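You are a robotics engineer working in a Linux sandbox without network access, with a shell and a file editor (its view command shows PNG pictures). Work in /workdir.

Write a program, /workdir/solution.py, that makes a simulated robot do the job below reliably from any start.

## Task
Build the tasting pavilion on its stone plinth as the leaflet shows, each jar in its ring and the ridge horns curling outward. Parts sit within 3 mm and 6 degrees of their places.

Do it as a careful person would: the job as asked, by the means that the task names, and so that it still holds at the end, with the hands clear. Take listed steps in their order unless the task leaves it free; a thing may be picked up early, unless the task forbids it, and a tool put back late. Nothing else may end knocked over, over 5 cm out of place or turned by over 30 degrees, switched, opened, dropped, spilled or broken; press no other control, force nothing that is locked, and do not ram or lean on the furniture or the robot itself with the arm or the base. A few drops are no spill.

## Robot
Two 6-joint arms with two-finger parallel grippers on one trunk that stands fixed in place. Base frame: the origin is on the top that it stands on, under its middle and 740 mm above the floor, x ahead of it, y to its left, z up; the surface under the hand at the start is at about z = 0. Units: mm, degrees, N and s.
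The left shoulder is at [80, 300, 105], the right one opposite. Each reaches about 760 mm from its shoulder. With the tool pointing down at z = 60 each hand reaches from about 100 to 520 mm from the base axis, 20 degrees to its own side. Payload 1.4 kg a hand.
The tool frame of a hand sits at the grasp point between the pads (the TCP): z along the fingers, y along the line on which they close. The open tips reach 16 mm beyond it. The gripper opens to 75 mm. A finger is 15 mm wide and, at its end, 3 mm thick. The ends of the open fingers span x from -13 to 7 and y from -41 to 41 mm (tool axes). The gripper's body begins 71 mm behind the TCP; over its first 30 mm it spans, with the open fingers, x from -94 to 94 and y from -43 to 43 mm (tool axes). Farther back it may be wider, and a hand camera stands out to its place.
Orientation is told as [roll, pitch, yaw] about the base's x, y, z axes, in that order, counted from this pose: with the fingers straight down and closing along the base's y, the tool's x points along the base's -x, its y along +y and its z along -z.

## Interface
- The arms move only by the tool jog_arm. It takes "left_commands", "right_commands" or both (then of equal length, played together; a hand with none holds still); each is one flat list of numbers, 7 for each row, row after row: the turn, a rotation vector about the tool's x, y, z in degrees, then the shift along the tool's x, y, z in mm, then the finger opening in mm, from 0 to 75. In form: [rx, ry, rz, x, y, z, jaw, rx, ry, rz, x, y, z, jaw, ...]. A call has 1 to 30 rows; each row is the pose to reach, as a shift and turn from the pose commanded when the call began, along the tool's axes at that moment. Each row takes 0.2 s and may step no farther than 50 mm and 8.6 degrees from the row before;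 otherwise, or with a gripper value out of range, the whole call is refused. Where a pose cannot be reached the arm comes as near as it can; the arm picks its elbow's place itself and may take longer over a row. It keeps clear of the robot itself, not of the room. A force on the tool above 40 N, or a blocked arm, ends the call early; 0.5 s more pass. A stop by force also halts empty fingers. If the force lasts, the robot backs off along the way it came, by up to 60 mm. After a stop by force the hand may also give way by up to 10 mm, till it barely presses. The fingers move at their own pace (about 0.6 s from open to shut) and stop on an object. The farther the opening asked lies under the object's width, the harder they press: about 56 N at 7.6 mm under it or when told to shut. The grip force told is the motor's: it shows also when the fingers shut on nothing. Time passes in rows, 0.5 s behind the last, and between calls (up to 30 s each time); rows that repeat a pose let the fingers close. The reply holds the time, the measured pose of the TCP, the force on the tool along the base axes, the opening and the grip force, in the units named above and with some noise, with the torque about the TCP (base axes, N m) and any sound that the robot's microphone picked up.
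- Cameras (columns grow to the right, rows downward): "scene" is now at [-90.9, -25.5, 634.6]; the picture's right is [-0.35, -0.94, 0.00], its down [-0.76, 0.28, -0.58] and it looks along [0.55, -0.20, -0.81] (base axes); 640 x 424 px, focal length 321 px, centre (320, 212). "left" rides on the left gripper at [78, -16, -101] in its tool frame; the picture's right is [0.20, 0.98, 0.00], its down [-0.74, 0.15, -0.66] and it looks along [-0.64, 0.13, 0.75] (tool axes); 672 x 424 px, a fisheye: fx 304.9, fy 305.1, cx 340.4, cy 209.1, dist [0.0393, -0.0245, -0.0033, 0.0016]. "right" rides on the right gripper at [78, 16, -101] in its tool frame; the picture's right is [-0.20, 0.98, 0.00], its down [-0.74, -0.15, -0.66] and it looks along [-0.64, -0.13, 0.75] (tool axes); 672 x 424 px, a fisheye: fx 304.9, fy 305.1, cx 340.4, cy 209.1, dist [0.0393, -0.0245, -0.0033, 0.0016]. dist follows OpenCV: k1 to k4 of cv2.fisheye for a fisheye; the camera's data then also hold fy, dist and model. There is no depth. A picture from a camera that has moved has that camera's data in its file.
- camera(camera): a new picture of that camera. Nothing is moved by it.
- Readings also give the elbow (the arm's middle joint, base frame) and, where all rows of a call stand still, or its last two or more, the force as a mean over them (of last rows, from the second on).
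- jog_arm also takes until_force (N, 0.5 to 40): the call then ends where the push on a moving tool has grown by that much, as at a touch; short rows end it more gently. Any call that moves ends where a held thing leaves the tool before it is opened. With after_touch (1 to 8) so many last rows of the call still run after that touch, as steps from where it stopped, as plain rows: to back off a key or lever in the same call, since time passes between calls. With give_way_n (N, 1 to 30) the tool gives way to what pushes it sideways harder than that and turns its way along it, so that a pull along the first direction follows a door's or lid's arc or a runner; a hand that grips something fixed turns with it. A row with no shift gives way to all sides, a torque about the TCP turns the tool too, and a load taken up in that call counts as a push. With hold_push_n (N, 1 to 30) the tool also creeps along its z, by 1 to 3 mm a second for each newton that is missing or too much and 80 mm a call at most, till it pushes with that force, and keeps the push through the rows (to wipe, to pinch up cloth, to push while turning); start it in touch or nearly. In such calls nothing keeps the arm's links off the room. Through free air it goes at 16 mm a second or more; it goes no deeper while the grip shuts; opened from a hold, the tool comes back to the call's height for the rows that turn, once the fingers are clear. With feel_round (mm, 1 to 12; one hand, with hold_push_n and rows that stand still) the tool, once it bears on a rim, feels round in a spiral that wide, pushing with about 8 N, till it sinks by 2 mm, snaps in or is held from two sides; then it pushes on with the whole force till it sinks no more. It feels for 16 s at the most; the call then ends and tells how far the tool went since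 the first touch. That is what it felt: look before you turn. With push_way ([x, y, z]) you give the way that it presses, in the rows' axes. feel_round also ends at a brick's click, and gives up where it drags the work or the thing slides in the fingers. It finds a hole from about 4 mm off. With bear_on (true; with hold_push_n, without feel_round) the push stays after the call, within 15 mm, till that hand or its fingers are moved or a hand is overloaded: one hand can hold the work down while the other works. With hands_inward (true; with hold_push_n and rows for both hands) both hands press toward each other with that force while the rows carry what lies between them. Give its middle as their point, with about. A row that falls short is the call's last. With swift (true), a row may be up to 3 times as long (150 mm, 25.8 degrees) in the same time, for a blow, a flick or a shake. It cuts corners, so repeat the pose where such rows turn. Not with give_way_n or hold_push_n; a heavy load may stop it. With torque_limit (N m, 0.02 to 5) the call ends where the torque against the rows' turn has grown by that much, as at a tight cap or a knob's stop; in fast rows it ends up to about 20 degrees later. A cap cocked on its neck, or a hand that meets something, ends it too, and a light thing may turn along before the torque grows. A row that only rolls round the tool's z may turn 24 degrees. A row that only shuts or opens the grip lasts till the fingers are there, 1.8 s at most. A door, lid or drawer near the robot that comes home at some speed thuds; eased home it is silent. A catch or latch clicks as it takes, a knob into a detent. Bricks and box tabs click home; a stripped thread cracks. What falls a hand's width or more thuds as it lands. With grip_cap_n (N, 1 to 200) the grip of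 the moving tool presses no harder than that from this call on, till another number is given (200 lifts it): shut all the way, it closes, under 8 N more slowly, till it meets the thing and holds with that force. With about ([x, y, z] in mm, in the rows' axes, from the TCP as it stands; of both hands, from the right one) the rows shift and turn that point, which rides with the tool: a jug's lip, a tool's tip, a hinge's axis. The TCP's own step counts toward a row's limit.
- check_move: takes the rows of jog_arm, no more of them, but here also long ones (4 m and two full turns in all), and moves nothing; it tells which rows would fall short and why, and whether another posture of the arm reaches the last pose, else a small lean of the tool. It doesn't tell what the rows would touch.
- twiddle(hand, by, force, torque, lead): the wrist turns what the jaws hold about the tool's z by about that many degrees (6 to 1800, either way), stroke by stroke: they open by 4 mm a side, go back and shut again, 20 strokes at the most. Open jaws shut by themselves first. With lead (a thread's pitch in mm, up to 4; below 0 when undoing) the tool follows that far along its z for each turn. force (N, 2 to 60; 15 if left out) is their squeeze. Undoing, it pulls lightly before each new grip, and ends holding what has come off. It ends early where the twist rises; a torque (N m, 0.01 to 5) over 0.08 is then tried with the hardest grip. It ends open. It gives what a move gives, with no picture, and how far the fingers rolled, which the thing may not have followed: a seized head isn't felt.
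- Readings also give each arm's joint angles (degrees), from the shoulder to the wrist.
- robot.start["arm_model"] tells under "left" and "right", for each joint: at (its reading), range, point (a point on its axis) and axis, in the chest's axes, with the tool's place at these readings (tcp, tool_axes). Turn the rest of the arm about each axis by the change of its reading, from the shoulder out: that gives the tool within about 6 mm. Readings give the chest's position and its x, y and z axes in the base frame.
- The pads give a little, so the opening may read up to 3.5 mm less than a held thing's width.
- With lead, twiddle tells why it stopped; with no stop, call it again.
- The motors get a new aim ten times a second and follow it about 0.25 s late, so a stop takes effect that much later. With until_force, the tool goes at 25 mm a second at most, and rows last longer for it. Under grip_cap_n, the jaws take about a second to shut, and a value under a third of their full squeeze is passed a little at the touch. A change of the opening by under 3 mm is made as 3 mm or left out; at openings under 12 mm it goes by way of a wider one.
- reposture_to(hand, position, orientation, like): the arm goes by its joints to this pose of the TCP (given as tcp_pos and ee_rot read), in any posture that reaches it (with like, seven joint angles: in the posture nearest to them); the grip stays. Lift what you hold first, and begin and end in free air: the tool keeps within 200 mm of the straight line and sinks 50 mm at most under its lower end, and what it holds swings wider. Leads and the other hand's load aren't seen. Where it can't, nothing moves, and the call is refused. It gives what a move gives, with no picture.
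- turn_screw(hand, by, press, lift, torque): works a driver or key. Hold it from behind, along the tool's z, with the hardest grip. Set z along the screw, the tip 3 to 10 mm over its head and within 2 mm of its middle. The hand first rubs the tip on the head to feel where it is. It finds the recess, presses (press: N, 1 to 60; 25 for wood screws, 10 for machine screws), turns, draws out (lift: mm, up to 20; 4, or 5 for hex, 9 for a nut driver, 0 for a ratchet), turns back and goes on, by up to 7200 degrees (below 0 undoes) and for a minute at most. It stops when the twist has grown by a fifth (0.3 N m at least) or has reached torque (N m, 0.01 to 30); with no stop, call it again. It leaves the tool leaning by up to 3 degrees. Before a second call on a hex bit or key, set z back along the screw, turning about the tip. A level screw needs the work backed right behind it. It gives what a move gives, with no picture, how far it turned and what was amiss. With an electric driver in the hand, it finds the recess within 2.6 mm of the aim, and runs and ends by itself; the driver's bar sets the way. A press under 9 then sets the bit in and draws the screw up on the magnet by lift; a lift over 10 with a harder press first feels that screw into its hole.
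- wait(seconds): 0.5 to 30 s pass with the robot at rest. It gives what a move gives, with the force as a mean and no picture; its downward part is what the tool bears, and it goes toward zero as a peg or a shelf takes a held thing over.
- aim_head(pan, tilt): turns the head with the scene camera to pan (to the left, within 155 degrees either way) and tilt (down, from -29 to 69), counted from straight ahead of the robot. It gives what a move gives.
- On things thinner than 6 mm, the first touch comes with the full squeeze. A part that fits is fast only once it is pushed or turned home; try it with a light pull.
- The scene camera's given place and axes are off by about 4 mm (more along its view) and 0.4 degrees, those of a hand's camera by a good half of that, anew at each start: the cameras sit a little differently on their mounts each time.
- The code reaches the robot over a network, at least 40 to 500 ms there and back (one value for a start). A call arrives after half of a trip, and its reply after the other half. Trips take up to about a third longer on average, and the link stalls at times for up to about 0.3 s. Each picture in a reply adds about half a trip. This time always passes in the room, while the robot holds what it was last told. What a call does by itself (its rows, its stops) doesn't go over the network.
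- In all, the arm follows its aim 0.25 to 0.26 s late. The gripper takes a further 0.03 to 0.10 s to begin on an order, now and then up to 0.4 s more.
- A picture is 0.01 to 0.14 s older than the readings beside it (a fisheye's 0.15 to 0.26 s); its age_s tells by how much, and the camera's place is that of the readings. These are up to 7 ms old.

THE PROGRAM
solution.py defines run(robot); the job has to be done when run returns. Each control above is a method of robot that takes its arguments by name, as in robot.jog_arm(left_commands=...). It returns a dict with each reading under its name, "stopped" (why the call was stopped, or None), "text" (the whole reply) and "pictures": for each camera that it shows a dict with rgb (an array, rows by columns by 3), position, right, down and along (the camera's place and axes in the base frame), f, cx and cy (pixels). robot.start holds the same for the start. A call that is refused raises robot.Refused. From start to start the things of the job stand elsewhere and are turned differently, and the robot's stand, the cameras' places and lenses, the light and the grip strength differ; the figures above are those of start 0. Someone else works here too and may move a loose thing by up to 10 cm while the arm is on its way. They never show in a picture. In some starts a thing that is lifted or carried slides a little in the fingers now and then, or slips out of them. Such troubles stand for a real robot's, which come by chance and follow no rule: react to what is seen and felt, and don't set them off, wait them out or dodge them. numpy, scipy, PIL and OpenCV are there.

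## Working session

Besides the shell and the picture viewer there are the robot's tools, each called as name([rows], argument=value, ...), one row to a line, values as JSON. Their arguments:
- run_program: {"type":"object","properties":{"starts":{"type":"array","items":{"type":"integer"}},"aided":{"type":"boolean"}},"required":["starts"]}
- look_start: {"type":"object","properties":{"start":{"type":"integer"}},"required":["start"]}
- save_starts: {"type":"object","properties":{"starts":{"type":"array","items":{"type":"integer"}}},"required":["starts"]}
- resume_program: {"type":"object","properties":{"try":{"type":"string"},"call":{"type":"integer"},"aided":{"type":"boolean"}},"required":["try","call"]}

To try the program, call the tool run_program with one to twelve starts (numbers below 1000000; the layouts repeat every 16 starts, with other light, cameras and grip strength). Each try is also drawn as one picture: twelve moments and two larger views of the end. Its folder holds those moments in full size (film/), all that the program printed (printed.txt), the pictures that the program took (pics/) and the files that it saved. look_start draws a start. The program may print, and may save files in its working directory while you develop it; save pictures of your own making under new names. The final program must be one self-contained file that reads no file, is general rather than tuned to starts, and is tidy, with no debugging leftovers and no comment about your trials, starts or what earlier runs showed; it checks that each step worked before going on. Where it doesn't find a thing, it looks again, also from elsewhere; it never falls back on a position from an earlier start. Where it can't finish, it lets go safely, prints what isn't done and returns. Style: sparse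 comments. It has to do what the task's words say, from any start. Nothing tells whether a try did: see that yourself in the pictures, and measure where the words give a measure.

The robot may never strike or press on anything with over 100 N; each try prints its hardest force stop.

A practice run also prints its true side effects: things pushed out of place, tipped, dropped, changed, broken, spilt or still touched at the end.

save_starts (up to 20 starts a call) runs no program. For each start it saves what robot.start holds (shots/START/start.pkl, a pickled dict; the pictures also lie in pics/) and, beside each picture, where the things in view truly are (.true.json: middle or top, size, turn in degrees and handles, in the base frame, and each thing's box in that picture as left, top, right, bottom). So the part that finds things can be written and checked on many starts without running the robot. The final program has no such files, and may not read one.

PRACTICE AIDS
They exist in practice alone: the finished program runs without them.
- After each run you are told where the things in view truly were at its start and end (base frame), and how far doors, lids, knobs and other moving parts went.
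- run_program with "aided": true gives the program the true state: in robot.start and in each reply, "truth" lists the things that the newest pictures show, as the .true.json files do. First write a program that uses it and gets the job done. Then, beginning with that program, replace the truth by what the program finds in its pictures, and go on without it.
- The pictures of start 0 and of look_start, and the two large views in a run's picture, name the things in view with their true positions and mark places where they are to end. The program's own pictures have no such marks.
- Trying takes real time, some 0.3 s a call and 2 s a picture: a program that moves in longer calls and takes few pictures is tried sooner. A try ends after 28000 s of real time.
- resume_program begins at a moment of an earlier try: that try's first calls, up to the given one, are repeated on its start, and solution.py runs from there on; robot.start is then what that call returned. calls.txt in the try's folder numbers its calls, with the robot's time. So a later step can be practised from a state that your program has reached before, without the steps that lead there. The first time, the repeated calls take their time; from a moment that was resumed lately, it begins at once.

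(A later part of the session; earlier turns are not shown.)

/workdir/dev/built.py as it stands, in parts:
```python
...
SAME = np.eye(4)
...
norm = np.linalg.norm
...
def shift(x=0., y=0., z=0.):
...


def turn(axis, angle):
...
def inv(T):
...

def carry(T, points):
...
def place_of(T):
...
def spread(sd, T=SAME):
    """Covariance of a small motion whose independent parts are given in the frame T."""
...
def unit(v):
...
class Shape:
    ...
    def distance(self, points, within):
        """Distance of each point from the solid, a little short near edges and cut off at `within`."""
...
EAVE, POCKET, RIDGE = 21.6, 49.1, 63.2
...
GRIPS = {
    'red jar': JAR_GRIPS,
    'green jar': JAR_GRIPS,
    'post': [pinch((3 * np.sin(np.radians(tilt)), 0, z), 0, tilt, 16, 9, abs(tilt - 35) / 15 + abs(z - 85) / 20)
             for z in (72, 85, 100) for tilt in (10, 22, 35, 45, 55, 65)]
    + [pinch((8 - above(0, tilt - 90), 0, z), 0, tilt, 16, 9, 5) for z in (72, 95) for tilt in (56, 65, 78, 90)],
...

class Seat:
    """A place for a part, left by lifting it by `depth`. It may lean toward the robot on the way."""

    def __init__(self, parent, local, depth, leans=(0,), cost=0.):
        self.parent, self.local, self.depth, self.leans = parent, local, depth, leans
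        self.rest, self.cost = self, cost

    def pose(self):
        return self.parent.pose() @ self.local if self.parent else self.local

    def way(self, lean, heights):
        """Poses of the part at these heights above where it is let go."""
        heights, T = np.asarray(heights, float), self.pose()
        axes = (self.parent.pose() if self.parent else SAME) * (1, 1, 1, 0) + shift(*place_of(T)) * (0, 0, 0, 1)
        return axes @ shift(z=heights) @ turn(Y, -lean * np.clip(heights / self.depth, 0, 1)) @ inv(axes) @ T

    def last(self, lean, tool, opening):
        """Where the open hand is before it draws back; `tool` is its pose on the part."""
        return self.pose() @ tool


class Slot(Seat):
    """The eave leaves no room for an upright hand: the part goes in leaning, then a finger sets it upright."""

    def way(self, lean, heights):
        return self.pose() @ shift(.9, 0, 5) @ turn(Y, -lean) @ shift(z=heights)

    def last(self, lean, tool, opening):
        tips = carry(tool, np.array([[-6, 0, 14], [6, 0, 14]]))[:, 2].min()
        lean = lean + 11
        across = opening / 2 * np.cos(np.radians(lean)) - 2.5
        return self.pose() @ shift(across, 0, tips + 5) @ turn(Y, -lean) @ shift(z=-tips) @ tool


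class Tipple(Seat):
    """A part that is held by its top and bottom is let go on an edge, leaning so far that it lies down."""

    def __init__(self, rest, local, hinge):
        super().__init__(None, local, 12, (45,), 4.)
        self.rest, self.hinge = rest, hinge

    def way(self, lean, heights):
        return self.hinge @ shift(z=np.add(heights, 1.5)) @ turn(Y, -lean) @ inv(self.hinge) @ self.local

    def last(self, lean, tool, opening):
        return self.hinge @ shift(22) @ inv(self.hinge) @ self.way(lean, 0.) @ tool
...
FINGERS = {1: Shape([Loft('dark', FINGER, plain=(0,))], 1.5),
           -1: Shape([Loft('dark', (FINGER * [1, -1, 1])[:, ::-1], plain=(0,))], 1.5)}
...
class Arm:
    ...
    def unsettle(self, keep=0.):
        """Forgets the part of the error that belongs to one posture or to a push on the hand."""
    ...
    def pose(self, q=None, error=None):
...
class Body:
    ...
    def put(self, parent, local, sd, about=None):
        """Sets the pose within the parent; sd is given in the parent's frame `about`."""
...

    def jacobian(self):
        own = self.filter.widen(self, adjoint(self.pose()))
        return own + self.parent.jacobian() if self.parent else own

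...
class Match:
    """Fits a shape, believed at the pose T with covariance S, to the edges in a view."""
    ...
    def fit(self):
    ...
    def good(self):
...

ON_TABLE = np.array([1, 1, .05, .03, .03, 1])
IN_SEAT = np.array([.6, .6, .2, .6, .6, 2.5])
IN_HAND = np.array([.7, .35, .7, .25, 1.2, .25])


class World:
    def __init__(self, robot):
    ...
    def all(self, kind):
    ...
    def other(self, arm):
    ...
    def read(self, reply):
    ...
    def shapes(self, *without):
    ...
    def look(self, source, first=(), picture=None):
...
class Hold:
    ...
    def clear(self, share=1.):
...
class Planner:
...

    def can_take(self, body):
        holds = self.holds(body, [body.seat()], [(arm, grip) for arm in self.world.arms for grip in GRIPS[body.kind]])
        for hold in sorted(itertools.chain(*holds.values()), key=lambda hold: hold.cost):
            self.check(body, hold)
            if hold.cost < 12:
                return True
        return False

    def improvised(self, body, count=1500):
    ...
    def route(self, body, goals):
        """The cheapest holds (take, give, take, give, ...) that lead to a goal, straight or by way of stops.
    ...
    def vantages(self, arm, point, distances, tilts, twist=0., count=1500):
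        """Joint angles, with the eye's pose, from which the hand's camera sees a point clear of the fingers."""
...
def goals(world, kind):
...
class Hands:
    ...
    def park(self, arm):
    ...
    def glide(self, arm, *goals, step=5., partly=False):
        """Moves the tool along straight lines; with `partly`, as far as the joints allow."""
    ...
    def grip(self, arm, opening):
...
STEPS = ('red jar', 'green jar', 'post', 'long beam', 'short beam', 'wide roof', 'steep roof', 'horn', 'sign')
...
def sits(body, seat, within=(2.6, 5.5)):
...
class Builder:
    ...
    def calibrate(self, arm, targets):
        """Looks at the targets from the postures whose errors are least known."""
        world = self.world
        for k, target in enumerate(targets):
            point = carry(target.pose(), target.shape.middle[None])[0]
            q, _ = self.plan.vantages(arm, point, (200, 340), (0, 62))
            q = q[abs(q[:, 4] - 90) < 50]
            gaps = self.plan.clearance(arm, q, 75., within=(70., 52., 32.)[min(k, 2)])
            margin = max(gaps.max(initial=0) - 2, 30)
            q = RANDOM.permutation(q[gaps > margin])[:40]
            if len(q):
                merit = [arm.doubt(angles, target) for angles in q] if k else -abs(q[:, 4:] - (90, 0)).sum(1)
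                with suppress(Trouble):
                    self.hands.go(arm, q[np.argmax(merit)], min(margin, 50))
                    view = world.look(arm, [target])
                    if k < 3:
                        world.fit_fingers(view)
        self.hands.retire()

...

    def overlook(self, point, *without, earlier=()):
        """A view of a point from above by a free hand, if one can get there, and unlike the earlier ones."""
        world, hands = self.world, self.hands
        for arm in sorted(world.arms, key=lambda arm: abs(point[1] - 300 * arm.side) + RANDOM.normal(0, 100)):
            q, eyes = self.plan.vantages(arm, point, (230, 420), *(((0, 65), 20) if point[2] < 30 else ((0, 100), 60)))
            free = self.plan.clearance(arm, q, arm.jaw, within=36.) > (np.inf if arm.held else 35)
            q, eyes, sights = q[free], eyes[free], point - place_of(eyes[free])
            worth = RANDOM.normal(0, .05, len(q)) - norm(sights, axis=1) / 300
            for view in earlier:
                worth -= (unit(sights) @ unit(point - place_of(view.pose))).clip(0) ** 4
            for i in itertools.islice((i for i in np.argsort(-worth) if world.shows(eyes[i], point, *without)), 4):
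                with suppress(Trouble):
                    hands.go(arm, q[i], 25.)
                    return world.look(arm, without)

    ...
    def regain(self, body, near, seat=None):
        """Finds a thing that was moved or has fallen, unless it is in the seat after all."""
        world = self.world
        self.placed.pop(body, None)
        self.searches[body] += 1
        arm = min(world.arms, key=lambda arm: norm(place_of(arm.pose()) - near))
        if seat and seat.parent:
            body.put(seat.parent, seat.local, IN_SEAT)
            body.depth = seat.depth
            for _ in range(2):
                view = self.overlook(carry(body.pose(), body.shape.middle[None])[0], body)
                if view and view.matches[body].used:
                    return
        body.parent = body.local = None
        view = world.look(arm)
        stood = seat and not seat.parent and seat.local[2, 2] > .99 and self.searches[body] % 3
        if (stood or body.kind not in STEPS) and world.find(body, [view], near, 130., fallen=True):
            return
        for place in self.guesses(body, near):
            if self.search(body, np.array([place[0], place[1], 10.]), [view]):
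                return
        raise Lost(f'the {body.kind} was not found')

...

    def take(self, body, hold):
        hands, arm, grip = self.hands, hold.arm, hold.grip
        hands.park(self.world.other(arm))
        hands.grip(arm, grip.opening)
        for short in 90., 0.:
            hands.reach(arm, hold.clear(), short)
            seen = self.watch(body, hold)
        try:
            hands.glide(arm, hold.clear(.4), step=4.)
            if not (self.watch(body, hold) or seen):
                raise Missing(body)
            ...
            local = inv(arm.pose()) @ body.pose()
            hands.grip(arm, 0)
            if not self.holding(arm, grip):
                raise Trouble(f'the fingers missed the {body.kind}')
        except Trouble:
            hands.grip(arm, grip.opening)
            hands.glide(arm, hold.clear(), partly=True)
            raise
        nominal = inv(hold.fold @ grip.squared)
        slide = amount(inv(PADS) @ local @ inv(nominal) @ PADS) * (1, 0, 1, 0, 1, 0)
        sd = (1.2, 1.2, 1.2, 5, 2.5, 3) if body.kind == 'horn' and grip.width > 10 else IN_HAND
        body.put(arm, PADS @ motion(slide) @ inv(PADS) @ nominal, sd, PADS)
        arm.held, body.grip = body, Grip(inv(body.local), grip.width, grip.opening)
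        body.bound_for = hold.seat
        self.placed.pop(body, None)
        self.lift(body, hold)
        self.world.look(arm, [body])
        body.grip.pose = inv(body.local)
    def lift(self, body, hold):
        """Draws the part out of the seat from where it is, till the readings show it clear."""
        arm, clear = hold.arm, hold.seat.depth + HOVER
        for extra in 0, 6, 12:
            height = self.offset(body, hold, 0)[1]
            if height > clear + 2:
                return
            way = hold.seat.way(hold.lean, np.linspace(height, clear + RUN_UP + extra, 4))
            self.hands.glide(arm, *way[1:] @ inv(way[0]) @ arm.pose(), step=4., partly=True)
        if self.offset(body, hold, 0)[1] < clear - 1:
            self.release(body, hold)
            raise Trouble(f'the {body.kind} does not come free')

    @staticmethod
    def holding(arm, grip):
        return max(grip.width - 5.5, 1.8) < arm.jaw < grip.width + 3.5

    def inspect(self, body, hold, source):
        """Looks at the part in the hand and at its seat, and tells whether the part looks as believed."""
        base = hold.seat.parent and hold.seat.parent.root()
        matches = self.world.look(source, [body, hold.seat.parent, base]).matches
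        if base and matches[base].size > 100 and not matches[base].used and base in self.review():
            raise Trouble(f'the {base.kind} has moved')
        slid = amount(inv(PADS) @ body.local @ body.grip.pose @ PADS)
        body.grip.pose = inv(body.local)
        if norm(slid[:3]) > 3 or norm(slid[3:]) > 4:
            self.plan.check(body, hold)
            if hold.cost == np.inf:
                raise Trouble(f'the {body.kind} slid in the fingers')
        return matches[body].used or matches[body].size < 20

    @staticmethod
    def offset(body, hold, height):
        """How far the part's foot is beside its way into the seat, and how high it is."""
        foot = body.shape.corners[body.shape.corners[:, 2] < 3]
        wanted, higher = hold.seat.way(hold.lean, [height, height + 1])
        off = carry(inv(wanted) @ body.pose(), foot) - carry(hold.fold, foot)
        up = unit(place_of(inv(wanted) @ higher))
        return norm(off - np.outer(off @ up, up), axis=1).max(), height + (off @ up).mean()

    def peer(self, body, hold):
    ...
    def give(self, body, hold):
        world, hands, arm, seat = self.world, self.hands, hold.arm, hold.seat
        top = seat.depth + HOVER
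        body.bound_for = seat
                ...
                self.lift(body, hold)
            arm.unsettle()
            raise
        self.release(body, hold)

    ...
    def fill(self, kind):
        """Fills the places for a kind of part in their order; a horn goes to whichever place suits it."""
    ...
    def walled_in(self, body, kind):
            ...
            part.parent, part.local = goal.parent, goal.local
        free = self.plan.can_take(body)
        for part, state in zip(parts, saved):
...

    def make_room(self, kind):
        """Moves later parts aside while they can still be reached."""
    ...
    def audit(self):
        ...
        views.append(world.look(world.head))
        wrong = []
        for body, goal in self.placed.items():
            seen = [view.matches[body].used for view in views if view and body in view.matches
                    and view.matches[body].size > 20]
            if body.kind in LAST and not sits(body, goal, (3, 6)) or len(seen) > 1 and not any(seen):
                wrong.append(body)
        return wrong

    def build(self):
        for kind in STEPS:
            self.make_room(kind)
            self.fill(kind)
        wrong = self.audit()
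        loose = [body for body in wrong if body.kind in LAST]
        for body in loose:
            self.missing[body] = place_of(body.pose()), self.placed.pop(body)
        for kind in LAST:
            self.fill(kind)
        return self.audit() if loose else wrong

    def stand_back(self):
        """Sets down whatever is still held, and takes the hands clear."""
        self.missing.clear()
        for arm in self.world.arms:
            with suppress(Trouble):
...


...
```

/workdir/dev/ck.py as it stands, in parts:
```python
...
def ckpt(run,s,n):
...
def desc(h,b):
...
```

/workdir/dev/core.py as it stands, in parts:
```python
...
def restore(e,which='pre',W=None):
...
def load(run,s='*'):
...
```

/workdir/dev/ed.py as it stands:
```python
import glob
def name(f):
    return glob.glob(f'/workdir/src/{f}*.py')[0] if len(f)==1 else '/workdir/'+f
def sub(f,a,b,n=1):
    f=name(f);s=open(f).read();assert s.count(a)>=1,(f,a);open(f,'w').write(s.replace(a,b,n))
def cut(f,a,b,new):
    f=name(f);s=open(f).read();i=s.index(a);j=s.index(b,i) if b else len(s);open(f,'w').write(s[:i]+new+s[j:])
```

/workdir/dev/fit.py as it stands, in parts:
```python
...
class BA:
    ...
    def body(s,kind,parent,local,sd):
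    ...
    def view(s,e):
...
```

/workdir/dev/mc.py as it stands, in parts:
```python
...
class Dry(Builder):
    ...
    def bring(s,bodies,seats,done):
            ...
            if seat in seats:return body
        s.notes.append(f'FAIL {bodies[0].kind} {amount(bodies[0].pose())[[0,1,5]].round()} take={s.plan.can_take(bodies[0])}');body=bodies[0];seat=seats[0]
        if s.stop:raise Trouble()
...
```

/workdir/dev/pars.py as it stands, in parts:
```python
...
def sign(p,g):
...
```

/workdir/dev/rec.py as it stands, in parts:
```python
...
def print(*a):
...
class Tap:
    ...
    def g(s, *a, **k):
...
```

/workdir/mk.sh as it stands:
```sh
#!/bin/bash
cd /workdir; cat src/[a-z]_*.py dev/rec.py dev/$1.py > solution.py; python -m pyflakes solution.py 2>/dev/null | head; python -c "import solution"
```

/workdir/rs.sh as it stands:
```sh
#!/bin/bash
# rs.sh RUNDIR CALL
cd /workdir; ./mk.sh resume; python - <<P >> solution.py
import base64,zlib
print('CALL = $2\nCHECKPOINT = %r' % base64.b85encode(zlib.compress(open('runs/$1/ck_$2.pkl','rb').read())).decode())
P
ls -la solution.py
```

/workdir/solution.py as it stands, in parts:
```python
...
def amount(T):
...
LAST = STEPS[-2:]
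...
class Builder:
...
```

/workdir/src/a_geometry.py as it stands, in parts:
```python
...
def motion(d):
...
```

```bash
cd /workdir/dev && python - <<'E'
from ed import *
sub('e','''ON_TABLE = np.array([1, 1, .05, .03, .03, 1])
IN_SEAT = np.array([.6, .6, .2, .6, .6, 2.5])
IN_HAND = np.array([.7, .35, .7, .25, 1.2, .25])


''','')
sub('b','''class Seat:
''','''# How far a part may be off where it is put, as standard deviations of its shift and turn.
ON_TABLE = np.array([1, 1, .05, .03, .03, 1])
IN_SEAT = np.array([.6, .6, .2, .6, .6, 2.5])
IN_HAND = np.array([.7, .35, .7, .25, 1.2, .25])


class Seat:
''')
sub('b','''        return self.parent.pose() @ self.local if self.parent else self.local

    def way(self, lean, heights):
        """Poses''','''        return self.parent.pose() @ self.local if self.parent else self.local

    def play(self):
        return IN_SEAT if self.parent else ON_TABLE

    def way(self, lean, heights):
        """Poses''')
sub('b','''then a finger sets it upright."""

''','''then the fingers set it upright."""

    def play(self):
        return np.array([.6, .6, .3, .3, 4, .4])

''')
sub('b','''@ turn(Y, -lean) @ shift(z=-tips) @ tool

''','''@ turn(Y, -lean) @ shift(z=-tips) @ tool

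    def back(self, last, opening, shape):
        """The shift from the last pose that brings the far finger up to the part's top."""
        tool = inv(self.pose()) @ last
        side = np.sign(tool[0, 1])
        gap = FINGERS[side].distance(carry(inv(tool @ shift(y=side * opening / 2)), shape.edge), 12.).min()
        return -self.pose()[:3, 0] * max(gap / abs(tool[0, 1]) - .5, 0)

''')
sub('b','''        self.rest, self.hinge = rest, hinge

''','''        self.rest, self.hinge = rest, hinge

    def play(self):
        return ON_TABLE * (6, 6, 1, 1, 1, 20)

''')
cut('h','''        self.release(body, hold)

    def release''','''        arm.unsettle()
        for source in arm, self.world.head:''','''        self.release(body, hold)
        for _ in range(3):
            if isinstance(seat, Slot) and body not in self.missing and not sits(body, seat, (3, 4)):
                print(f'the {body.kind} leans; setting it upright')
                hands.grip(arm, hold.grip.opening + 16)
                hands.glide(arm, hold.clear(.3), hold.last(), step=3.)
                self.release(body, hold)

    def stroke(self, body, hold):
        """Sets a part in a slot upright with one open finger, then with the other. Returns the shift to between them."""
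        back = hold.seat.back(hold.last(), hold.grip.opening, body.shape)
        for goal, way in (hold.last(), 1), (shift(*back) @ hold.last(), -1):
            for _ in range(3):
                self.hands.glide(hold.arm, goal, step=2., partly=True)
                if way * (goal - hold.arm.pose())[0, 3] < .8:
                    break
        return shift(*back / 2)

    def release(self, body, hold):
        hands, arm, seat = self.hands, hold.arm, hold.seat
        arm.held = body.grip = None
        body.put(seat.parent, seat.rest.local @ hold.fold, seat.play())
        body.depth = seat.depth
        self.missing[body] = place_of(body.pose()), body.seat()
        hands.grip(arm, hold.grip.opening)
        if isinstance(seat, Tipple):
            hands.glide(arm, hold.last(), step=2., partly=True)
        aside = self.stroke(body, hold) if isinstance(seat, Slot) else SAME
        hands.glide(arm, aside @ hold.clear(.3), hold.clear(), step=4., partly=True)
''')
sub('h','body.put(seat.parent, seat.local, IN_SEAT)','body.put(seat.parent, seat.local, seat.play())')
E
cat > s2.py <<'E'
from ck import *
import glob,re
for run,s in (22,83),(22,23),(21,21),(20,68):
    t=open(f'/workdir/runs/{run:03d}_start{s}/story.txt').read();n=int(re.findall(r'== sign n(\d+)',t)[0])
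    B,W,P=ckpt(run,s,n);b=W.all('sign')[0]
    h=P.route(b,B.goals['sign'])[-1];print(run,s,n,desc(h,b),h.seat.back(h.last(),h.grip.opening,b.shape),h.exit)
seat=B.goals['sign'][0]
print([round(seat.back(seat.last(23,g.pose,g.opening),g.opening,b.shape)[0],1) for g in GRIPS['sign']])
E
python s2.py; grep -n "==" ../runs/022_start83/story.txt | tail -5
```

```text
22 83 719 l7:6l23@[ 179. -304.] [-3.73 -0.03 -0.  ] [ -0.  -0. -54.]
22 23 631 l25:4l23@[ 232. -298.] [-3.96 -0.04  0.  ] [ -0.  -0. -54.]
21 21 1145 l22:4l23@[ 229. -201.] [-4.23 -0.01  0.  ] [ -0.  -0. -36.]
407:== steep roof n496 t1046 real984
439:== horn n532 t1114 real1041
496:== horn n608 t1286 real1208
588:== sign n719 t1536 real1462
646:== sign n793 t1699 real1631Traceback (most recent call last):
  File "/workdir/dev/s2.py", line 6, in <module>
    h=P.route(b,B.goals['sign'])[-1];print(run,s,n,desc(h,b),h.seat.back(h.last(),h.grip.opening,b.shape),h.exit)
      ~~~~~~~^^^^^^^^^^^^^^^^^^^
  File "/workdir/dev/built.py", line 1528, in route
    best = self.cheapest(body, holds, ends, [seats.index(seat.rest) for seat in seats], len(hands), best)
  File "/workdir/dev/built.py", line 1563, in cheapest
    self.check(body, options[0])
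    ~~~~~~~~~~^^^^^^^^^^^^^^^^^^
  File "/workdir/dev/built.py", line 1457, in check
    hold.cost += self.tightness(body, hold)
                 ~~~~~~~~~~~~~~^^^^^^^^^^^^
  File "/workdir/dev/built.py", line 1464, in tightness
    tips = self.clearance(arm, q, opening, [body], within=2., alone=True).min()
           ~~~~~~~~~~~~~~^^^^^^^^^^^^^^^^^^^^^^^^^^^^^^^^^^^^^^^^^^^^^^^^
  File "/workdir/dev/built.py", line 1338, in clearance
    out = np.minimum(out, (apart.min(1).reshape(len(q), -1) - radii).min(1) - self.wary)
                                                                              ^^^^^^^^^
AttributeError: 'Planner' object has no attribute 'wary'
```

```bash
cd /workdir && ./rs.sh 022_start23 508 && cat >> solution.py <<'E'
_lower, TW = Builder.lower, [14, -14, 14, -14]
def lower(s, body, hold):
    _lower(s, body, hold)
    if body.kind == 'horn' and hold.seat in s.goals['horn']:
        P = hold.seat.pose(); s.hands.glide(hold.arm, P @ turn(Z, TW.pop(0)) @ inv(P) @ hold.arm.pose(), step=3.)
Builder.lower = lower
_stroke, FIRST = Builder.stroke, [1]
def stroke(s, body, hold):
    if FIRST and FIRST.pop():
        for _ in range(2): s.hands.glide(hold.arm, shift(3.5) @ hold.last(), step=2., partly=True)
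        return shift(3.)
    r = _stroke(s, body, hold); print('  stroke end', place_of(hold.arm.pose()) - place_of(hold.last()), place_of(r) * 2); return r
Builder.stroke = stroke
_audit = Builder.audit
def audit(s):
    print('audit', [b.kind for b in _audit(s)], [(b.kind, amount(inv(g.pose()) @ b.pose())) for b, g in s.placed.items() if b.kind in LAST]); return []
Builder.audit = audit
E
```

```text
-rw-r--r-- 1 agent agent 391651 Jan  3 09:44 solution.py
```

resume_program(try="022_start23", call=508)

```text
start 23: the program ran to its end; ended at 1681 s after 199 calls; force stops 0; side effects: none; picture: runs/023_start23/film.png
truly, at the start (base frame, mm): teak post middle [307.0, 142.0, 79.0], turned -89.0 degrees; teak post middle [308.0, 82.0, 79.0], turned -89.0 degrees; teak post middle [309.0, 22.0, 79.0], turned -89.0 degrees; teak post middle [310.0, -38.0, 79.0], turned -89.0 degrees; jam tasting jar middle [550.0, -585.0, 32.0], turned 60.0 degrees; choco tasting jar middle [393.0, -639.0, 32.0], turned 21.0 degrees; long beam middle [364.0, -5.0, 6.0], turned -86.0 degrees; long beam middle [423.0, -21.0, 6.0], turned -89.0 degrees; short beam middle [473.0, -45.0, 6.0], turned -101.0 degrees; short beam middle [524.0, 9.0, 6.0], turned 89.0 degrees; wide roof middle [234.0, -629.0, 31.0], turned 0.0 degrees; steep roof middle [546.0, -342.0, 37.0], turned 36.0 degrees; ridge horn middle [260.0, 0.0, 27.0], turned -89.0 degrees; ridge horn middle [261.0, -55.0, 27.0], turned -89.0 degrees; tasting sign middle [254.0, 110.0, 35.0], turned -89.0 degrees; stone plinth middle [307.0, -300.0, 21.0], turned -90.0 degrees
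truly, at the end (base frame, mm): teak post middle [272.0, -230.0, 89.0], turned 179.0 degrees; teak post middle [272.0, -370.0, 89.0], turned 180.0 degrees; teak post middle [368.0, -230.0, 89.0], turned -179.0 degrees; jam tasting jar middle [319.0, -272.0, 52.0], turned 78.0 degrees; choco tasting jar middle [320.0, -326.0, 52.0], turned 82.0 degrees; long beam middle [272.0, -299.0, 141.0], turned 90.0 degrees; wide roof middle [320.0, -300.0, 168.0], turned 90.0 degrees; steep roof middle [320.0, -300.0, 224.0], turned 90.0 degrees; ridge horn middle [320.0, -329.0, 266.0], turned -87.0 degrees; ridge horn middle [320.0, -270.0, 266.0], turned 84.0 degrees; tasting sign middle [225.0, -299.0, 45.0], turned -90.0 degrees
DONE [] 707 1679.7 1213
```

```bash
cd /workdir && grep -v "look\|off h" runs/023_start23/story.txt | cut -c1-330
```

```text
== horn n508 t0 real710
  route r11:4@[263.   8.] r11:4@[ 327. -321.]
the fingers missed the horn; trying again
  route r12:4@[263.   8.] r12:3@[ 327. -321.]
  took horn 9.8 in hand [ 0.42  0.11  1.36  3.93 -0.71  1.53]
  route - r*:1@[ 327. -321.]
  release [2.56 1.04] [0.1, 1.3, 2.8]
  put horn [ 0.06 -0.24  0.03  0.32  0.27 -1.31]
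== horn n558 t1305 real819
  route r0:1@[278. -38.] r0:1@[274.  16.] r17:3@[274.  16.] r17:4@[ 326. -273.]
  took horn 7.2 in hand [-0.38 -0.24 -0.03  0.07 -0.14  0.02]
  route - r*:0@[274.  16.] r17:3@[274.  16.] r17:4@[ 326. -273.]
the horn did not go in; trying again
  route - r*:2@[274.  16.] r17:3@[274.  16.] r17:4@[ 326. -273.]
  release [ 0.9  -0.03] [-0.3, 0.6, 2.0]
  put horn [-0.18 -0.33 -0.02  0.23  0.03  7.32]
  route r18:5@[274.  16.] r18:3@[ 326. -273.]
  took horn 10.3 in hand [ 0.47 -0.29 -0.16  0.11 -0.11  1.13]
  route - r*:0@[ 326. -273.]
  release [3.51 1.67] [0.5, -0.4, 1.3]
  put horn [-0.18 -0.61  0.03  0.3  -0.06 -0.39]
== sign n653 t1535 real1057
  route l25:2@[264. 121.] l25:5l23@[ 232. -298.]
  took sign 4.1 in hand [ 0.01 -0.03  0.21  0.02  0.35  0.09]
  route - l*:3l23@[ 232. -298.]
  release [1.43 0.93] [-0.1, 1.2, 1.8]
  put sign [-0.07  0.1  -0.23  0.06 -0.1  -0.02]
audit [] [('horn', array([ 0.02, -0.15,  0.08,  0.28, -0.29,  3.17])), ('horn', array([-0.21, -0.31,  0.03,  0.46, -0.26, -5.93])), ('sign', array([-0.02,  0.58,  0.09,  0.04, -0.35, -0.01]))]
DONE [] 707 1679.7 1213
```

```bash
cd /workdir/dev && cat > h2.py <<'E'
from ck import *
import glob,re
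for d in sorted(glob.glob('/workdir/runs/02[0-3]*')):
    run,s=int(d.split('/')[-1][:3]),d.split('start')[1]
    try:L=load(run,s)
    except Exception as e:continue
    t=open(d+'/story.txt').read()
    m=list(re.finditer(r'release .*\n((?:    look.*\n)+)  put sign',t))
    if not m:continue
    i=int(m[-1].group(1).split()[1])
    if [b for b in L[i]['pre']['bodies'] if b[0]=='sign'][0][2]!='plinth':continue
    for n in 0,1:
      o=[]
      for j in range(i+2,min(i+5,len(L))):
        W,v=restore(L[j],'post');b=W.all('horn')[n];R=W.all('steep roof')[0].pose()
        T=min((R@turn(Z,a)@shift(0,-24,RIDGE) for a in (0,180)),key=lambda T:norm(place_of(T)-place_of(b.pose())))
        S=spread(np.array([.8,.8,.6,.8,.8,4]),SAME)
        mt=Match(v,b.shape,T,S,v.blockers+W.shapes(b)).fit()
        if mt.size<5:continue
        sd=np.sqrt(np.linalg.inv(np.linalg.inv(S)+mt.information)[5,5]);e=place_of(inv(T)@v.pose)-(0,0,22)
        o.append('%s %.0f %.2f%s %.1f±%.1f d%.0f %s'%(L[j]['cam'][0],mt.size,mt.support,'g' if mt.good() else '-',mt.move[5],sd,norm(e),(unit(e)*10).round().astype(int)))
      print(run,s,'%.1f'%amount(inv(T)@b.pose())[5],' | '.join(o))
E
python h2.py
```

```text
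20 16 0.5 l 24 0.78g -0.1±1.2 d250 [ 5 -7 -5] | l 11 0.80g 0.6±3.1 d277 [ 9 -3 -2]
20 16 -1.0 l 11 0.76g -0.9±1.7 d287 [-4  8 -5] | l 23 0.77g -1.3±2.1 d294 [-9  4 -2]
20 68 1.6 r 39 0.40- -2.5±3.1 d227 [-10  -3   0] | r 36 0.75g 1.6±1.4 d247 [-8  6  3]
20 68 -1.6 r 32 0.47- 4.1±2.9 d245 [9 5 0] | r 32 0.74g -2.7±1.7 d223 [ 8 -4  4]
20 75 0.2 l 19 0.70g -0.5±1.4 d221 [-3 -8 -5] | l 32 0.78g -0.8±1.2 d246 [ 6 -8 -1] | l 21 0.73g -2.4±1.4 d272 [ 3 -8 -5]
20 75 0.3 l 9 0.62- -1.9±1.6 d262 [ 2  9 -4] | l 25 0.77g 1.9±1.3 d287 [-5  9 -1] | l 8 0.72- -1.4±1.9 d311 [-3  8 -5]
21 21 0.1 r 29 0.75g -0.5±1.6 d230 [-9 -4 -1] | r 28 0.78g 3.6±1.9 d238 [-10  -1   1]
21 21 -0.0 r 22 0.74g -4.3±1.8 d252 [ 9  5 -1] | r 29 0.72g -4.9±1.8 d248 [9 3 1]
21 22 0.7 r 31 0.78g 3.6±1.9 d229 [-10  -1   1] | r 28 0.78g -5.1±2.3 d240 [-10   1   0]
21 22 5.1 r 30 0.68g -3.7±1.8 d240 [9 3 1] | r 31 0.75g 6.2±2.1 d241 [10  1  0]
21 24 0.5 l 25 0.75g -0.3±1.5 d273 [ 6 -8  1] | r 28 0.68g -1.0±2.2 d270 [9 0 4]
21 24 -1.4 l 25 0.77g -1.4±1.5 d313 [-5  9  1] | r 31 0.74g -2.7±1.9 d272 [-9  1  4]
21 7 0.7 l 20 0.74g 1.4±1.6 d297 [ 5  8 -2] | l 7 0.68- 2.0±2.3 d404 [-3  8 -5]
21 7 0.2 l 25 0.75g 0.8±1.4 d259 [-6 -8 -2] | l 17 0.75g 0.1±1.8 d366 [ 4 -8 -5] | l 25 0.76g -0.3±1.1 d224 [ 2 -8 -6]
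22 23 2.2 l 28 0.79g 2.1±1.1 d230 [ 5 -8 -3] | l 29 0.78g 3.6±1.2 d229 [ 6 -6 -5]
22 23 4.5 l 20 0.73g 3.0±1.4 d271 [-4  9 -2] | l 18 0.73g 3.0±1.5 d261 [-6  7 -4]
22 25 -0.8 l 18 0.75g -3.0±2.7 d229 [ 9 -4  0] | l 29 0.71g -0.2±1.1 d225 [ 4 -9 -3]
22 25 -2.0 l 28 0.71g -1.0±1.7 d251 [-8  5  0] | l 19 0.71g 1.1±1.4 d268 [-3  9 -2]
22 26 -4.9 l 28 0.74g -5.8±1.0 d220 [ 1 -9 -4] | r 24 0.56g -4.4±2.9 d242 [10  1 -3]
22 26 1.8 r 29 0.63g 1.4±2.2 d240 [-10   0  -3]
22 28 -1.2 l 21 0.79g -2.1±2.3 d233 [ 9 -3 -1] | l 32 0.79g -2.2±1.3 d216 [ 7 -6 -2]
22 28 -0.7 l 28 0.75g 0.0±1.7 d252 [-9  5 -1] | l 23 0.75g 0.0±1.4 d249 [-6  7 -2]
22 29 1.8 l 16 0.69g 5.9±1.2 d256 [-1 10 -2] | l 22 0.74g 3.3±1.3 d268 [-4  9 -1]
22 29 4.2 l 31 0.76g 5.7±0.9 d209 [  2 -10  -2] | l 29 0.74g 3.2±1.2 d227 [ 5 -8 -1]
22 83 0.9 l 14 0.78g 2.6±2.0 d223 [ 7 -6 -4] | l 30 0.76g 0.5±1.3 d221 [ 7 -7 -2]
22 83 -0.2 l 21 0.77g 0.1±1.4 d255 [-6  7 -3] | l 24 0.77g -0.3±1.3 d258 [-6  8 -2]
23 23 -6.0 l 30 0.73g -5.3±1.2 d215 [ 5 -8 -3] | l 32 0.78g -6.5±1.2 d213 [ 6 -8  0]
23 23 3.2 l 20 0.73g 1.4±1.3 d257 [-4  9 -2] | l 26 0.77g 1.5±1.3 d252 [-5  8  0]
```

```bash
cd /workdir/dev && tail -12 ../runs/022_start26/story.txt | grep -o "look [0-9]* n[0-9]* [a-z]*\|sign[!(][^)]*)\|horn[!(][^)]*)" | tr '\n' ' '; sed -n '/^class Match/,/^class Evidence/p' ../src/d_vision.py | head -120
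```

```text
look 241 n705 right sign(115,0.71,0.80,1.3) horn!(0,0.00,0.00,0.0) horn!(0,0.00,0.00,0.0) look 242 n710 right sign!(0,0.00,0.00,0.0) horn!(21,0.24,0.78,3.2) horn(31,0.68,0.73,3.2) look 243 n713 scene look 244 n716 right horn(35,0.73,0.88,1.5) look 245 n717 scene look 246 n719 right sign!(0,0.00,0.00,0.0) horn(25,0.72,0.78,1.8) horn(31,0.71,0.82,1.7) look 247 n723 right sign(129,0.73,0.87,3.1) horn!(4,0.00,0.00,0.0) horn!(0,0.00,0.00,0.0) look 248 n728 right sign(9,0.55,1.00,2.4) horn(34,0.72,0.79,2.0) horn(40,0.64,0.82,3.8) look 249 n731 scene class Match:
    """Fits a shape, believed at the pose T with covariance S, to the edges in a view."""

    def __init__(self, view, shape, T, S, blockers):
        self.view, self.shape, self.T, self.S, self.blockers = weakref.proxy(view), shape, T, S, blockers
        self.move, self.information = np.zeros(6), np.zeros((6, 6))
        self.support, self.colour, self.used = 0., 0., False
        self.refresh()

    def pose(self):
        return self.T @ motion(self.move)

    def refresh(self):
        self.edges, self.rim, skin = self.view.visible(self.shape, self.pose(), self.blockers)
        self.skin = skin[np.isin(self.shape.colour[skin], list(COLOURS))]
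        self.size = self.outline()[3].sum() if len(self.edges) else 0.

    def outline(self):
        """Pixels, slopes, outward normals and weights (one per four pixels) of the visible edges."""
        shape, i, T = self.shape, self.edges, self.pose()
        u, slopes = self.view.slopes(T, shape.edge[i])
        along, outward = (np.einsum('ijk,ik->ij', slopes[..., :3], v[i])
                          for v in (shape.along, shape.left + shape.right))
        normal = unit(along[:, ::-1] * [1, -1])
        normal *= np.where((normal * outward).sum(1) < 0, -1, 1)[:, None]
        return u, slopes, normal, np.minimum(norm(along, axis=1) / 4, 1)

    def search(self):
        """Tries many poses where the belief is too vague to follow the nearest edges."""
        view, root, tries = self.view, np.linalg.cholesky(self.S), np.zeros((1, 6))
        _, slopes, _, _ = self.outline()
        vague = np.sqrt(((slopes @ root) ** 2).sum((1, 2)).mean())
        scale, rounds = 1.3, 0
        while vague * scale > 1.2 and rounds < 6 and self.size > 5:
            u, slopes, normal, weight = self.outline()
            some = RANDOM.choice(len(u), 160, p=weight / weight.sum())
            tries = np.repeat(tries, 1500 // len(tries), 0)
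            tries[1:] += RANDOM.normal(0, scale, (len(tries) - 1, 6))
            moves = tries @ root.T - self.move

            def lookup(u, slopes):
                at = np.rint(u + (moves @ slopes.reshape(-1, 6).T).reshape(len(moves), -1, 2)).astype(int)
                return at[..., 1].clip(0, view.rgb.shape[0] - 1), at[..., 0].clip(0, view.rgb.shape[1] - 1)

            blur = 3 if vague * scale > 10 else 1.5 if vague * scale > 3 else .7
            direction = np.rint(np.arctan2(normal[some, 1], normal[some, 0]) * 8 / np.pi).astype(int) % 8
            score = view.edge_maps(blur)[(direction, *lookup(u[some], slopes[some]))].mean(1) * (1 + blur / 3)
            skin = self.skin[:80]
            for name in set(self.shape.colour[skin]):
                points = self.shape.skin[skin[self.shape.colour[skin] == name]]
                score += view.colour_map(name)[lookup(*view.slopes(self.pose(), points))].sum(1) / len(skin) * .5
            tries = tries[np.argsort((tries ** 2).sum(1) / 2 - 60 * score)[:25]]
            self.move, scale, rounds = root @ tries[0], scale * .5, rounds + 1
            if rounds % 2 == 0:
                self.refresh()

    def refine(self):
        prior = block_diag(np.linalg.inv(self.S), 1 / .3 ** 2)
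        swell = 0.
        for k, sigma in enumerate((2.2, 1.6, 1.2, 1, .8, .8)):
            if k in (0, 3) and self.move.any():
                self.refresh()
            if self.size < 5:
                return
            u, slopes, normal, weight = self.outline()
            offset, sure = self.view.edge_offsets(u + normal * (swell * self.rim)[:, None], normal, sigma)
            J = np.c_[np.einsum('ij,ijk->ik', normal, slopes), self.rim]
            w = weight * sure / (.5 * sigma) ** 2 / (1 + self.size / 50)
            H = J.T @ (J * w[:, None])
            step = np.linalg.solve(H + prior, J.T @ (w * offset) - prior @ np.r_[self.move, swell])
            self.move, swell = self.move + step[:6], swell + step[6]
        self.information = H[:6, :6] - np.outer(H[6, :6], H[6, :6]) / (H[6, 6] + prior[6, 6])
        weight = weight * np.where(self.rim, 1, .3)
        self.support = (weight * sure).sum() / weight.sum()
        names, points = self.shape.colour[self.skin], self.shape.skin[self.skin]
        u, seen = self.view.project(carry(self.pose(), points)), np.zeros(len(names))
        for name in set(names):
            seen[names == name] = sample(self.view.colour_map(name), u[names == name])
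        facing = (unit(place_of(inv(self.pose()) @ self.view.pose) - points) * self.shape.facing[self.skin]).sum(1)
        self.colour = np.average(seen, weights=facing ** 2) if len(names) > 3 else 1.

    def fit(self):
        if self.size > 5:
            self.search()
            self.refine()
        return self

    def surprise(self):
        return np.sqrt(self.move @ np.linalg.solve(self.S, self.move))

    def discount(self, share):
        """Counts the picture for only a share of its weight."""
        prior = np.linalg.inv(self.S)
        pull = (prior + self.information) @ self.move
        self.information = share * self.information
        self.move = np.linalg.solve(prior + self.information, share * pull)

    def merit(self):
        return self.support + self.colour / 4 - self.surprise() ** 2 / 200

    def good(self):
        return self.size > 8 and self.support > .42 and self.colour > max(.25, 1.5 - 2 * self.support)


CELL = 3.
GRID = np.mgrid[-60:840:CELL, -840:540:CELL].transpose(1, 2, 0)


class Evidence:
```

```bash
cd /workdir/dev && python - <<'E'
from ed import *
sub('h','''    def overlook(self, point, *without, earlier=()):
        """A view of a point from above by a free hand, if one can get there, and unlike the earlier ones."""''',
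'''    def overlook(self, point, *without, earlier=(), across=np.zeros(3)):
        """A view of a point by a free hand, if one can get there: unlike the earlier ones, or across a direction."""''')
sub('h','''            q, eyes = self.plan.vantages(arm, point, (230, 420), *(((0, 65), 20) if point[2] < 30 else ((0, 100), 60)))
''','''            ranges = ((230, 420), (0, 65), 20) if point[2] < 30 else ((190, 420), (0, 100), 60, 4000)
            q, eyes = self.plan.vantages(arm, point, *ranges)
''')
sub('h','''- norm(sights, axis=1) / 300
''','''- norm(sights, axis=1) / 300 - (unit(sights) @ across) ** 2
''')
cut('h','''    def take(self, body, hold):''','''        hands.park(self.world.other(arm))''','''    def grasp(self, body, hold):
        """Closes the hand on the part, and returns where the part was in the hand before that."""
        hands, arm, grip = self.hands, hold.arm, hold.grip
''')
sub('h','''            raise
        nominal = inv(''','''            raise
        return local

    def take(self, body, hold):
        arm, grip, local = hold.arm, hold.grip, self.grasp(body, hold)
        nominal = inv(''')
cut('h','''        for _ in range(3):
            if isinstance(seat, Slot) and body not in''','''    def stroke''','''        if body.kind in LAST and seat in self.goals[body.kind]:
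            self.true_up(body, hold)

    def true_up(self, body, hold):
        """A horn can turn and the sign can lean in its seat as it is let go: sets it straight where it has."""
        hands, arm = self.hands, hold.arm
        for _ in range(3):
            if body.kind == 'horn':
                self.overlook(body.centre(), body, across=body.pose()[:3, 0])
            if body in self.missing or sits(body, hold.seat, (np.inf, 4)):
                return
            print(f'the {body.kind} is askew; setting it straight')
            if isinstance(hold.seat, Slot):
                hands.grip(arm, hold.grip.opening + 16)
                hands.glide(arm, hold.clear(.3), hold.last(), step=3.)
            else:
                self.grasp(body, copy(hold))
                hands.glide(arm, hold.tool() @ motion(amount(inv(arm.pose()) @ hold.tool()) / 3), step=3.)
            self.release(body, hold)

''')
sub('h','self.overlook(carry(body.pose(), body.shape.middle[None])[0], body)','self.overlook(body.centre(), body)')
sub('h','''            point = carry(target.pose(), target.shape.middle[None])[0]
            q, _ = self.plan.vantages(arm, point, (200''','''            q, _ = self.plan.vantages(arm, target.centre(), (200''')
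sub('c','''    def jacobian(self):
        own''','''    def centre(self):
        return place_of(self.pose() @ shift(*self.shape.middle))

    def jacobian(self):
        own''')
cut('h','''        wrong = []
        for body, goal in self.placed.items():''','''    def stand_back''','''        wrong = []
        for body, goal in self.placed.items():
            seen = [view.matches[body].used for view in views if view and body in view.matches
                    and view.matches[body].size > 20]
            gone = len(seen) > 1 and not any(seen)
            if gone and body.kind in LAST:
                self.missing[body] = body.centre(), goal
            if gone or body.kind in LAST and not sits(body, goal, (4, 5.5)):
                wrong.append(body)
        return wrong

    def build(self):
        for kind in STEPS:
            self.make_room(kind)
            self.fill(kind)
        wrong = self.audit()
        loose = [body for body in wrong if body.kind in LAST]
        for body in loose:
            del self.placed[body]
        for kind in LAST:
            self.fill(kind)
        return self.audit() if loose else wrong

''')
E
sed -n 1,25p ../src/a_geometry.py
```

```text
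"""Builds the tasting pavilion.

Models of the parts are fitted to the pictures; a Kalman filter learns the errors of the arms and
cameras from the same fits. Grips and paths are planned against those models.
Units: mm and degrees. Poses are 4x4 matrices, small motions are (shift, rotation vector).
"""
import itertools
import weakref
from collections import Counter
from contextlib import suppress

import cv2
import numpy as np
from scipy.linalg import block_diag
from scipy.spatial import ConvexHull
from scipy.spatial.distance import cdist
from scipy.spatial.transform import Rotation

X, Y, Z = 0, 1, 2
SAME = np.eye(4)
DOWN = np.diag([-1., 1., -1., 1.])
norm = np.linalg.norm
RANDOM = np.random.default_rng(0)
```

```bash
cd /workdir/dev && python - <<'E'
from ed import *
sub('a','from contextlib import suppress\n','from contextlib import suppress\nfrom copy import copy\n')
sub('h','''                self.grasp(body, copy(hold))
                hands.glide(arm, hold.tool() @ motion(amount(inv(arm.pose()) @ hold.tool()) / 3), step=3.)
''','''                twist = turn(Z, -1.3 * amount(inv(hold.seat.pose()) @ body.pose())[5])
                self.grasp(body, copy(hold))
                hands.glide(arm, body.pose() @ twist @ inv(body.pose()) @ arm.pose(), step=3.)
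''')
E
cd /workdir && ./rs.sh 022_start23 508 && cat >> solution.py <<'E'
_lower, TW = Builder.lower, [14, -14, 0, 0, 0, 0]
def lower(s, body, hold):
    _lower(s, body, hold)
    if body.kind == 'horn' and hold.seat in s.goals['horn']:
        P = hold.seat.pose(); s.hands.glide(hold.arm, P @ turn(Z, TW.pop(0)) @ inv(P) @ hold.arm.pose(), step=3.)
Builder.lower = lower
_stroke = Builder.stroke
def stroke(s, body, hold):
    r = _stroke(s, body, hold); print('  stroke end', place_of(hold.arm.pose()) - place_of(hold.last()), place_of(r) * 2); return r
Builder.stroke = stroke
_sits, FORCE = sits, Counter()
def sits(body, seat, within=(2.6, 5.5)):
    if within[0] == np.inf:
        print('  check', body.kind, amount(inv(seat.pose()) @ body.pose())); FORCE[body] += 1
        if FORCE[body] < 3: return False
    return _sits(body, seat, within)
_audit = Builder.audit
def audit(s):
    r = _audit(s); print('audit', [b.kind for b in r], [(b.kind, amount(inv(g.pose()) @ b.pose())) for b, g in s.placed.items() if b.kind in LAST]); return r
Builder.audit = audit
E
```

```text
-rw-r--r-- 1 agent agent 392764 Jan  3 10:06 solution.py
```

resume_program(try="022_start23", call=508)

```text
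start 23: the program ran to its end; ended at 1716 s after 222 calls; force stops 0; side effects: none; picture: runs/024_start23/film.png
truly, at the start (base frame, mm): teak post middle [307.0, 142.0, 79.0], turned -89.0 degrees; teak post middle [308.0, 82.0, 79.0], turned -89.0 degrees; teak post middle [309.0, 22.0, 79.0], turned -89.0 degrees; teak post middle [310.0, -38.0, 79.0], turned -89.0 degrees; jam tasting jar middle [550.0, -585.0, 32.0], turned 60.0 degrees; choco tasting jar middle [393.0, -639.0, 32.0], turned 21.0 degrees; long beam middle [364.0, -5.0, 6.0], turned -86.0 degrees; long beam middle [423.0, -21.0, 6.0], turned -89.0 degrees; short beam middle [473.0, -45.0, 6.0], turned -101.0 degrees; short beam middle [524.0, 9.0, 6.0], turned 89.0 degrees; wide roof middle [234.0, -629.0, 31.0], turned 0.0 degrees; steep roof middle [546.0, -342.0, 37.0], turned 36.0 degrees; ridge horn middle [260.0, 0.0, 27.0], turned -89.0 degrees; ridge horn middle [261.0, -55.0, 27.0], turned -89.0 degrees; tasting sign middle [254.0, 110.0, 35.0], turned -89.0 degrees; stone plinth middle [307.0, -300.0, 21.0], turned -90.0 degrees
truly, at the end (base frame, mm): teak post middle [272.0, -230.0, 89.0], turned 179.0 degrees; teak post middle [272.0, -370.0, 89.0], turned -180.0 degrees; teak post middle [368.0, -230.0, 89.0], turned -180.0 degrees; teak post middle [368.0, -370.0, 89.0], turned -90.0 degrees; jam tasting jar middle [319.0, -272.0, 52.0], turned 78.0 degrees; choco tasting jar middle [320.0, -326.0, 52.0], turned 82.0 degrees; long beam middle [368.0, -300.0, 141.0], turned 90.0 degrees; long beam middle [272.0, -299.0, 141.0], turned 90.0 degrees; short beam middle [320.0, -370.0, 153.0], turned -180.0 degrees; wide roof middle [319.0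, -300.0, 168.0], turned 90.0 degrees; steep roof middle [319.0, -300.0, 224.0], turned 89.0 degrees; ridge horn middle [319.0, -330.0, 266.0], turned -86.0 degrees; ridge horn middle [320.0, -271.0, 266.0], turned 89.0 degrees; tasting sign middle [225.0, -300.0, 45.0], turned -90.0 degrees
DONE [] 730 1715.6 606
```

```bash
cd /workdir && grep -v "look\|off h" runs/024_start23/story.txt | cut -c1-330
```

```text
== horn n508 t0 real0
  route r11:4@[263.   8.] r11:4@[ 327. -321.]
the fingers missed the horn; trying again
  route r12:4@[263.   8.] r12:3@[ 327. -321.]
  took horn 10.3 in hand [-0.41  0.31  0.31  1.88 -1.03  1.31]
  route - r*:0@[ 327. -321.]
  release [3.74 1.5 ] [-0.1, 1.2, 2.5]
  put horn [ 0.13 -0.05  0.05  0.45  0.24  2.04]
  check horn [ 0.63  0.08 -0.01  0.17  0.3   4.16]
the horn is askew; setting it straight
out of reach; trying again
== horn n562 t1313 real161
  route r0:1@[278. -42.] r0:1@[274.  13.] r17:4@[274.  13.] r17:4@[ 326. -273.]
  took horn 7.2 in hand [-0.31 -0.38 -0.85  0.15 -0.54  0.05]
  route - r*:0@[274.  13.] r17:4@[274.  13.] r17:4@[ 326. -273.]
  release [4.15 2.27] [1.7, 1.8, 5.1]
  put horn [-0.32 -0.52 -0.04  0.36 -0.01 -0.59]
  route r18:5@[272.  12.] r18:3@[ 326. -273.]
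  took horn 10.1 in hand [ 0.36 -0.43  0.52  0.47  0.42  0.98]
  route - r*:0@[ 326. -273.]
  release [2.89 0.96] [0.3, -1.3, 0.3]
  put horn [-0.21 -0.52 -0.01  0.28 -0.03  0.5 ]
  check horn [-1.11 -0.07  0.    0.09 -0.2  -5.02]
the horn is askew; setting it straight
  release [1.57 0.05] [-0.6, 2.3, 0.5]
  put horn [-0.1  -0.55 -0.    0.29 -0.09  0.16]
  check horn [-0.08 -0.52 -0.05  0.4  -0.26  0.3 ]
the horn is askew; setting it straight
  release [0.45 0.05] [-1.0, 0.7, 1.2]
  put horn [-0.12  0.04  0.04  0.23 -0.06  0.6 ]
  check horn [-0.01  0.09  0.08  0.4  -0.14  0.79]
== sign n661 t1538 real393
  route l25:2@[262. 114.] l25:4l23@[ 232. -298.]
  took sign 4.1 in hand [ 0.   -0.08  0.9  -0.09  0.15  0.1 ]
  route - l*:3l23@[ 232. -298.]
  release [1.42 0.97] [-0.9, -2.1, 4.3]
  stroke end [-5.6   0.59  1.08] [-4.41 -0.07  0.  ]
  put sign [-0.12 -0.26 -0.04  0.11 -0.4   0.11]
  check sign [-0.12 -0.26 -0.04  0.11 -0.4   0.11]
the sign is askew; setting it straight
  release [ 3.15 -4.24] [1.0, -6.1, 0.3]
  stroke end [-3.93 -0.47 -3.29] [-4.41 -0.07  0.  ]
  put sign [-0.17 -0.35 -0.    0.08 -0.22  0.02]
  check sign [-0.17 -0.35 -0.    0.08 -0.22  0.02]
the sign is askew; setting it straight
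  release [ 3.17 -4.18] [-0.3, 2.8, 0.5]
  stroke end [-3.65 -0.72  0.87] [-4.41 -0.07  0.  ]
  put sign [ 0.1  -0.22 -0.08  0.16 -0.19  0.18]
  check sign [ 0.1  -0.22 -0.08  0.16 -0.19  0.18]
audit [] [('horn', array([ 0.4 , -0.08,  0.1 ,  0.7 , -0.63,  5.06])), ('horn', array([-0.11,  0.21,  0.08,  0.58, -0.27, -0.44])), ('sign', array([-0.01, -0.05,  0.25, -0.03, -0.32,  0.01]))]
DONE [] 730 1715.6 606
```

```bash
cd /workdir/dev && python - <<'E'
from ed import *
sub('f','    def can_take(self, body):\n','    def easy_hold(self, body):\n        """A way to take the part from where it is, if there is a good one."""\n')
sub('f','''            if hold.cost < 12:
                return True
        return False
''','''            if hold.cost < 12:
                return hold
''')
sub('h','self.plan.can_take(','self.plan.easy_hold(',5)
cut('h','''        hands, arm = self.hands, hold.arm
        for _ in range(3):
            if body.kind == 'horn':''','''    def stroke''','''        hands, seat = self.hands, hold.seat
        for _ in range(3):
            if body.kind == 'horn':
                self.overlook(body.centre(), body, across=body.pose()[:3, 0])
            if body in self.missing or sits(body, seat, (np.inf, 3.7)):
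                return
            print(f'the {body.kind} is askew; setting it straight')
            if isinstance(seat, Slot):
                hands.grip(hold.arm, hold.grip.opening + 16)
                hands.glide(hold.arm, hold.clear(.3), shift(z=2) @ hold.last(), step=3.)
            else:
                twist = turn(Z, -1.3 * amount(inv(seat.pose()) @ body.pose())[5])
                hold = self.plan.easy_hold(body) or hold
                self.grasp(body, hold)
                with suppress(Trouble):
                    hands.glide(hold.arm, body.pose() @ twist @ inv(body.pose()) @ hold.arm.pose(), step=3., partly=True)
                hold.seat = seat
            self.release(body, hold)

''')
sub('a','from copy import copy\n','')
E
grep -ln "can_take" *.py; sed -i 's/can_take/easy_hold/g' mc.py d4.py g5.py 2>/dev/null
cd ../runs; for k in "took horn" "missed the horn" "took" "missed the" "did not go" "has slipped" "slid in" "does not lie" "no free path" "out of reach" "fell short"; do echo "$k: $(cat 020*/story.txt 022*/story.txt | grep -c "$k")"; done; sed -n '/def jog/,/def follow/p' ../src/g_act.py | head -5
```

```text
built.py
cov.py
e8.py
k10.py
mc.py
took horn: 37
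missed the horn: 1
took: 196
missed the: 1
did not go: 5
has slipped: 1
slid in: 0
does not lie: 0
no free path: 3
out of reach: 80
fell short: 80
    def jog(self, arm, rows):
        """Afterwards the rows are counted from where the arm has got to, which takes up its sag."""
        for k in range(0, len(rows), 24):
            part = np.array(rows[k:k + 24])
            try:
```

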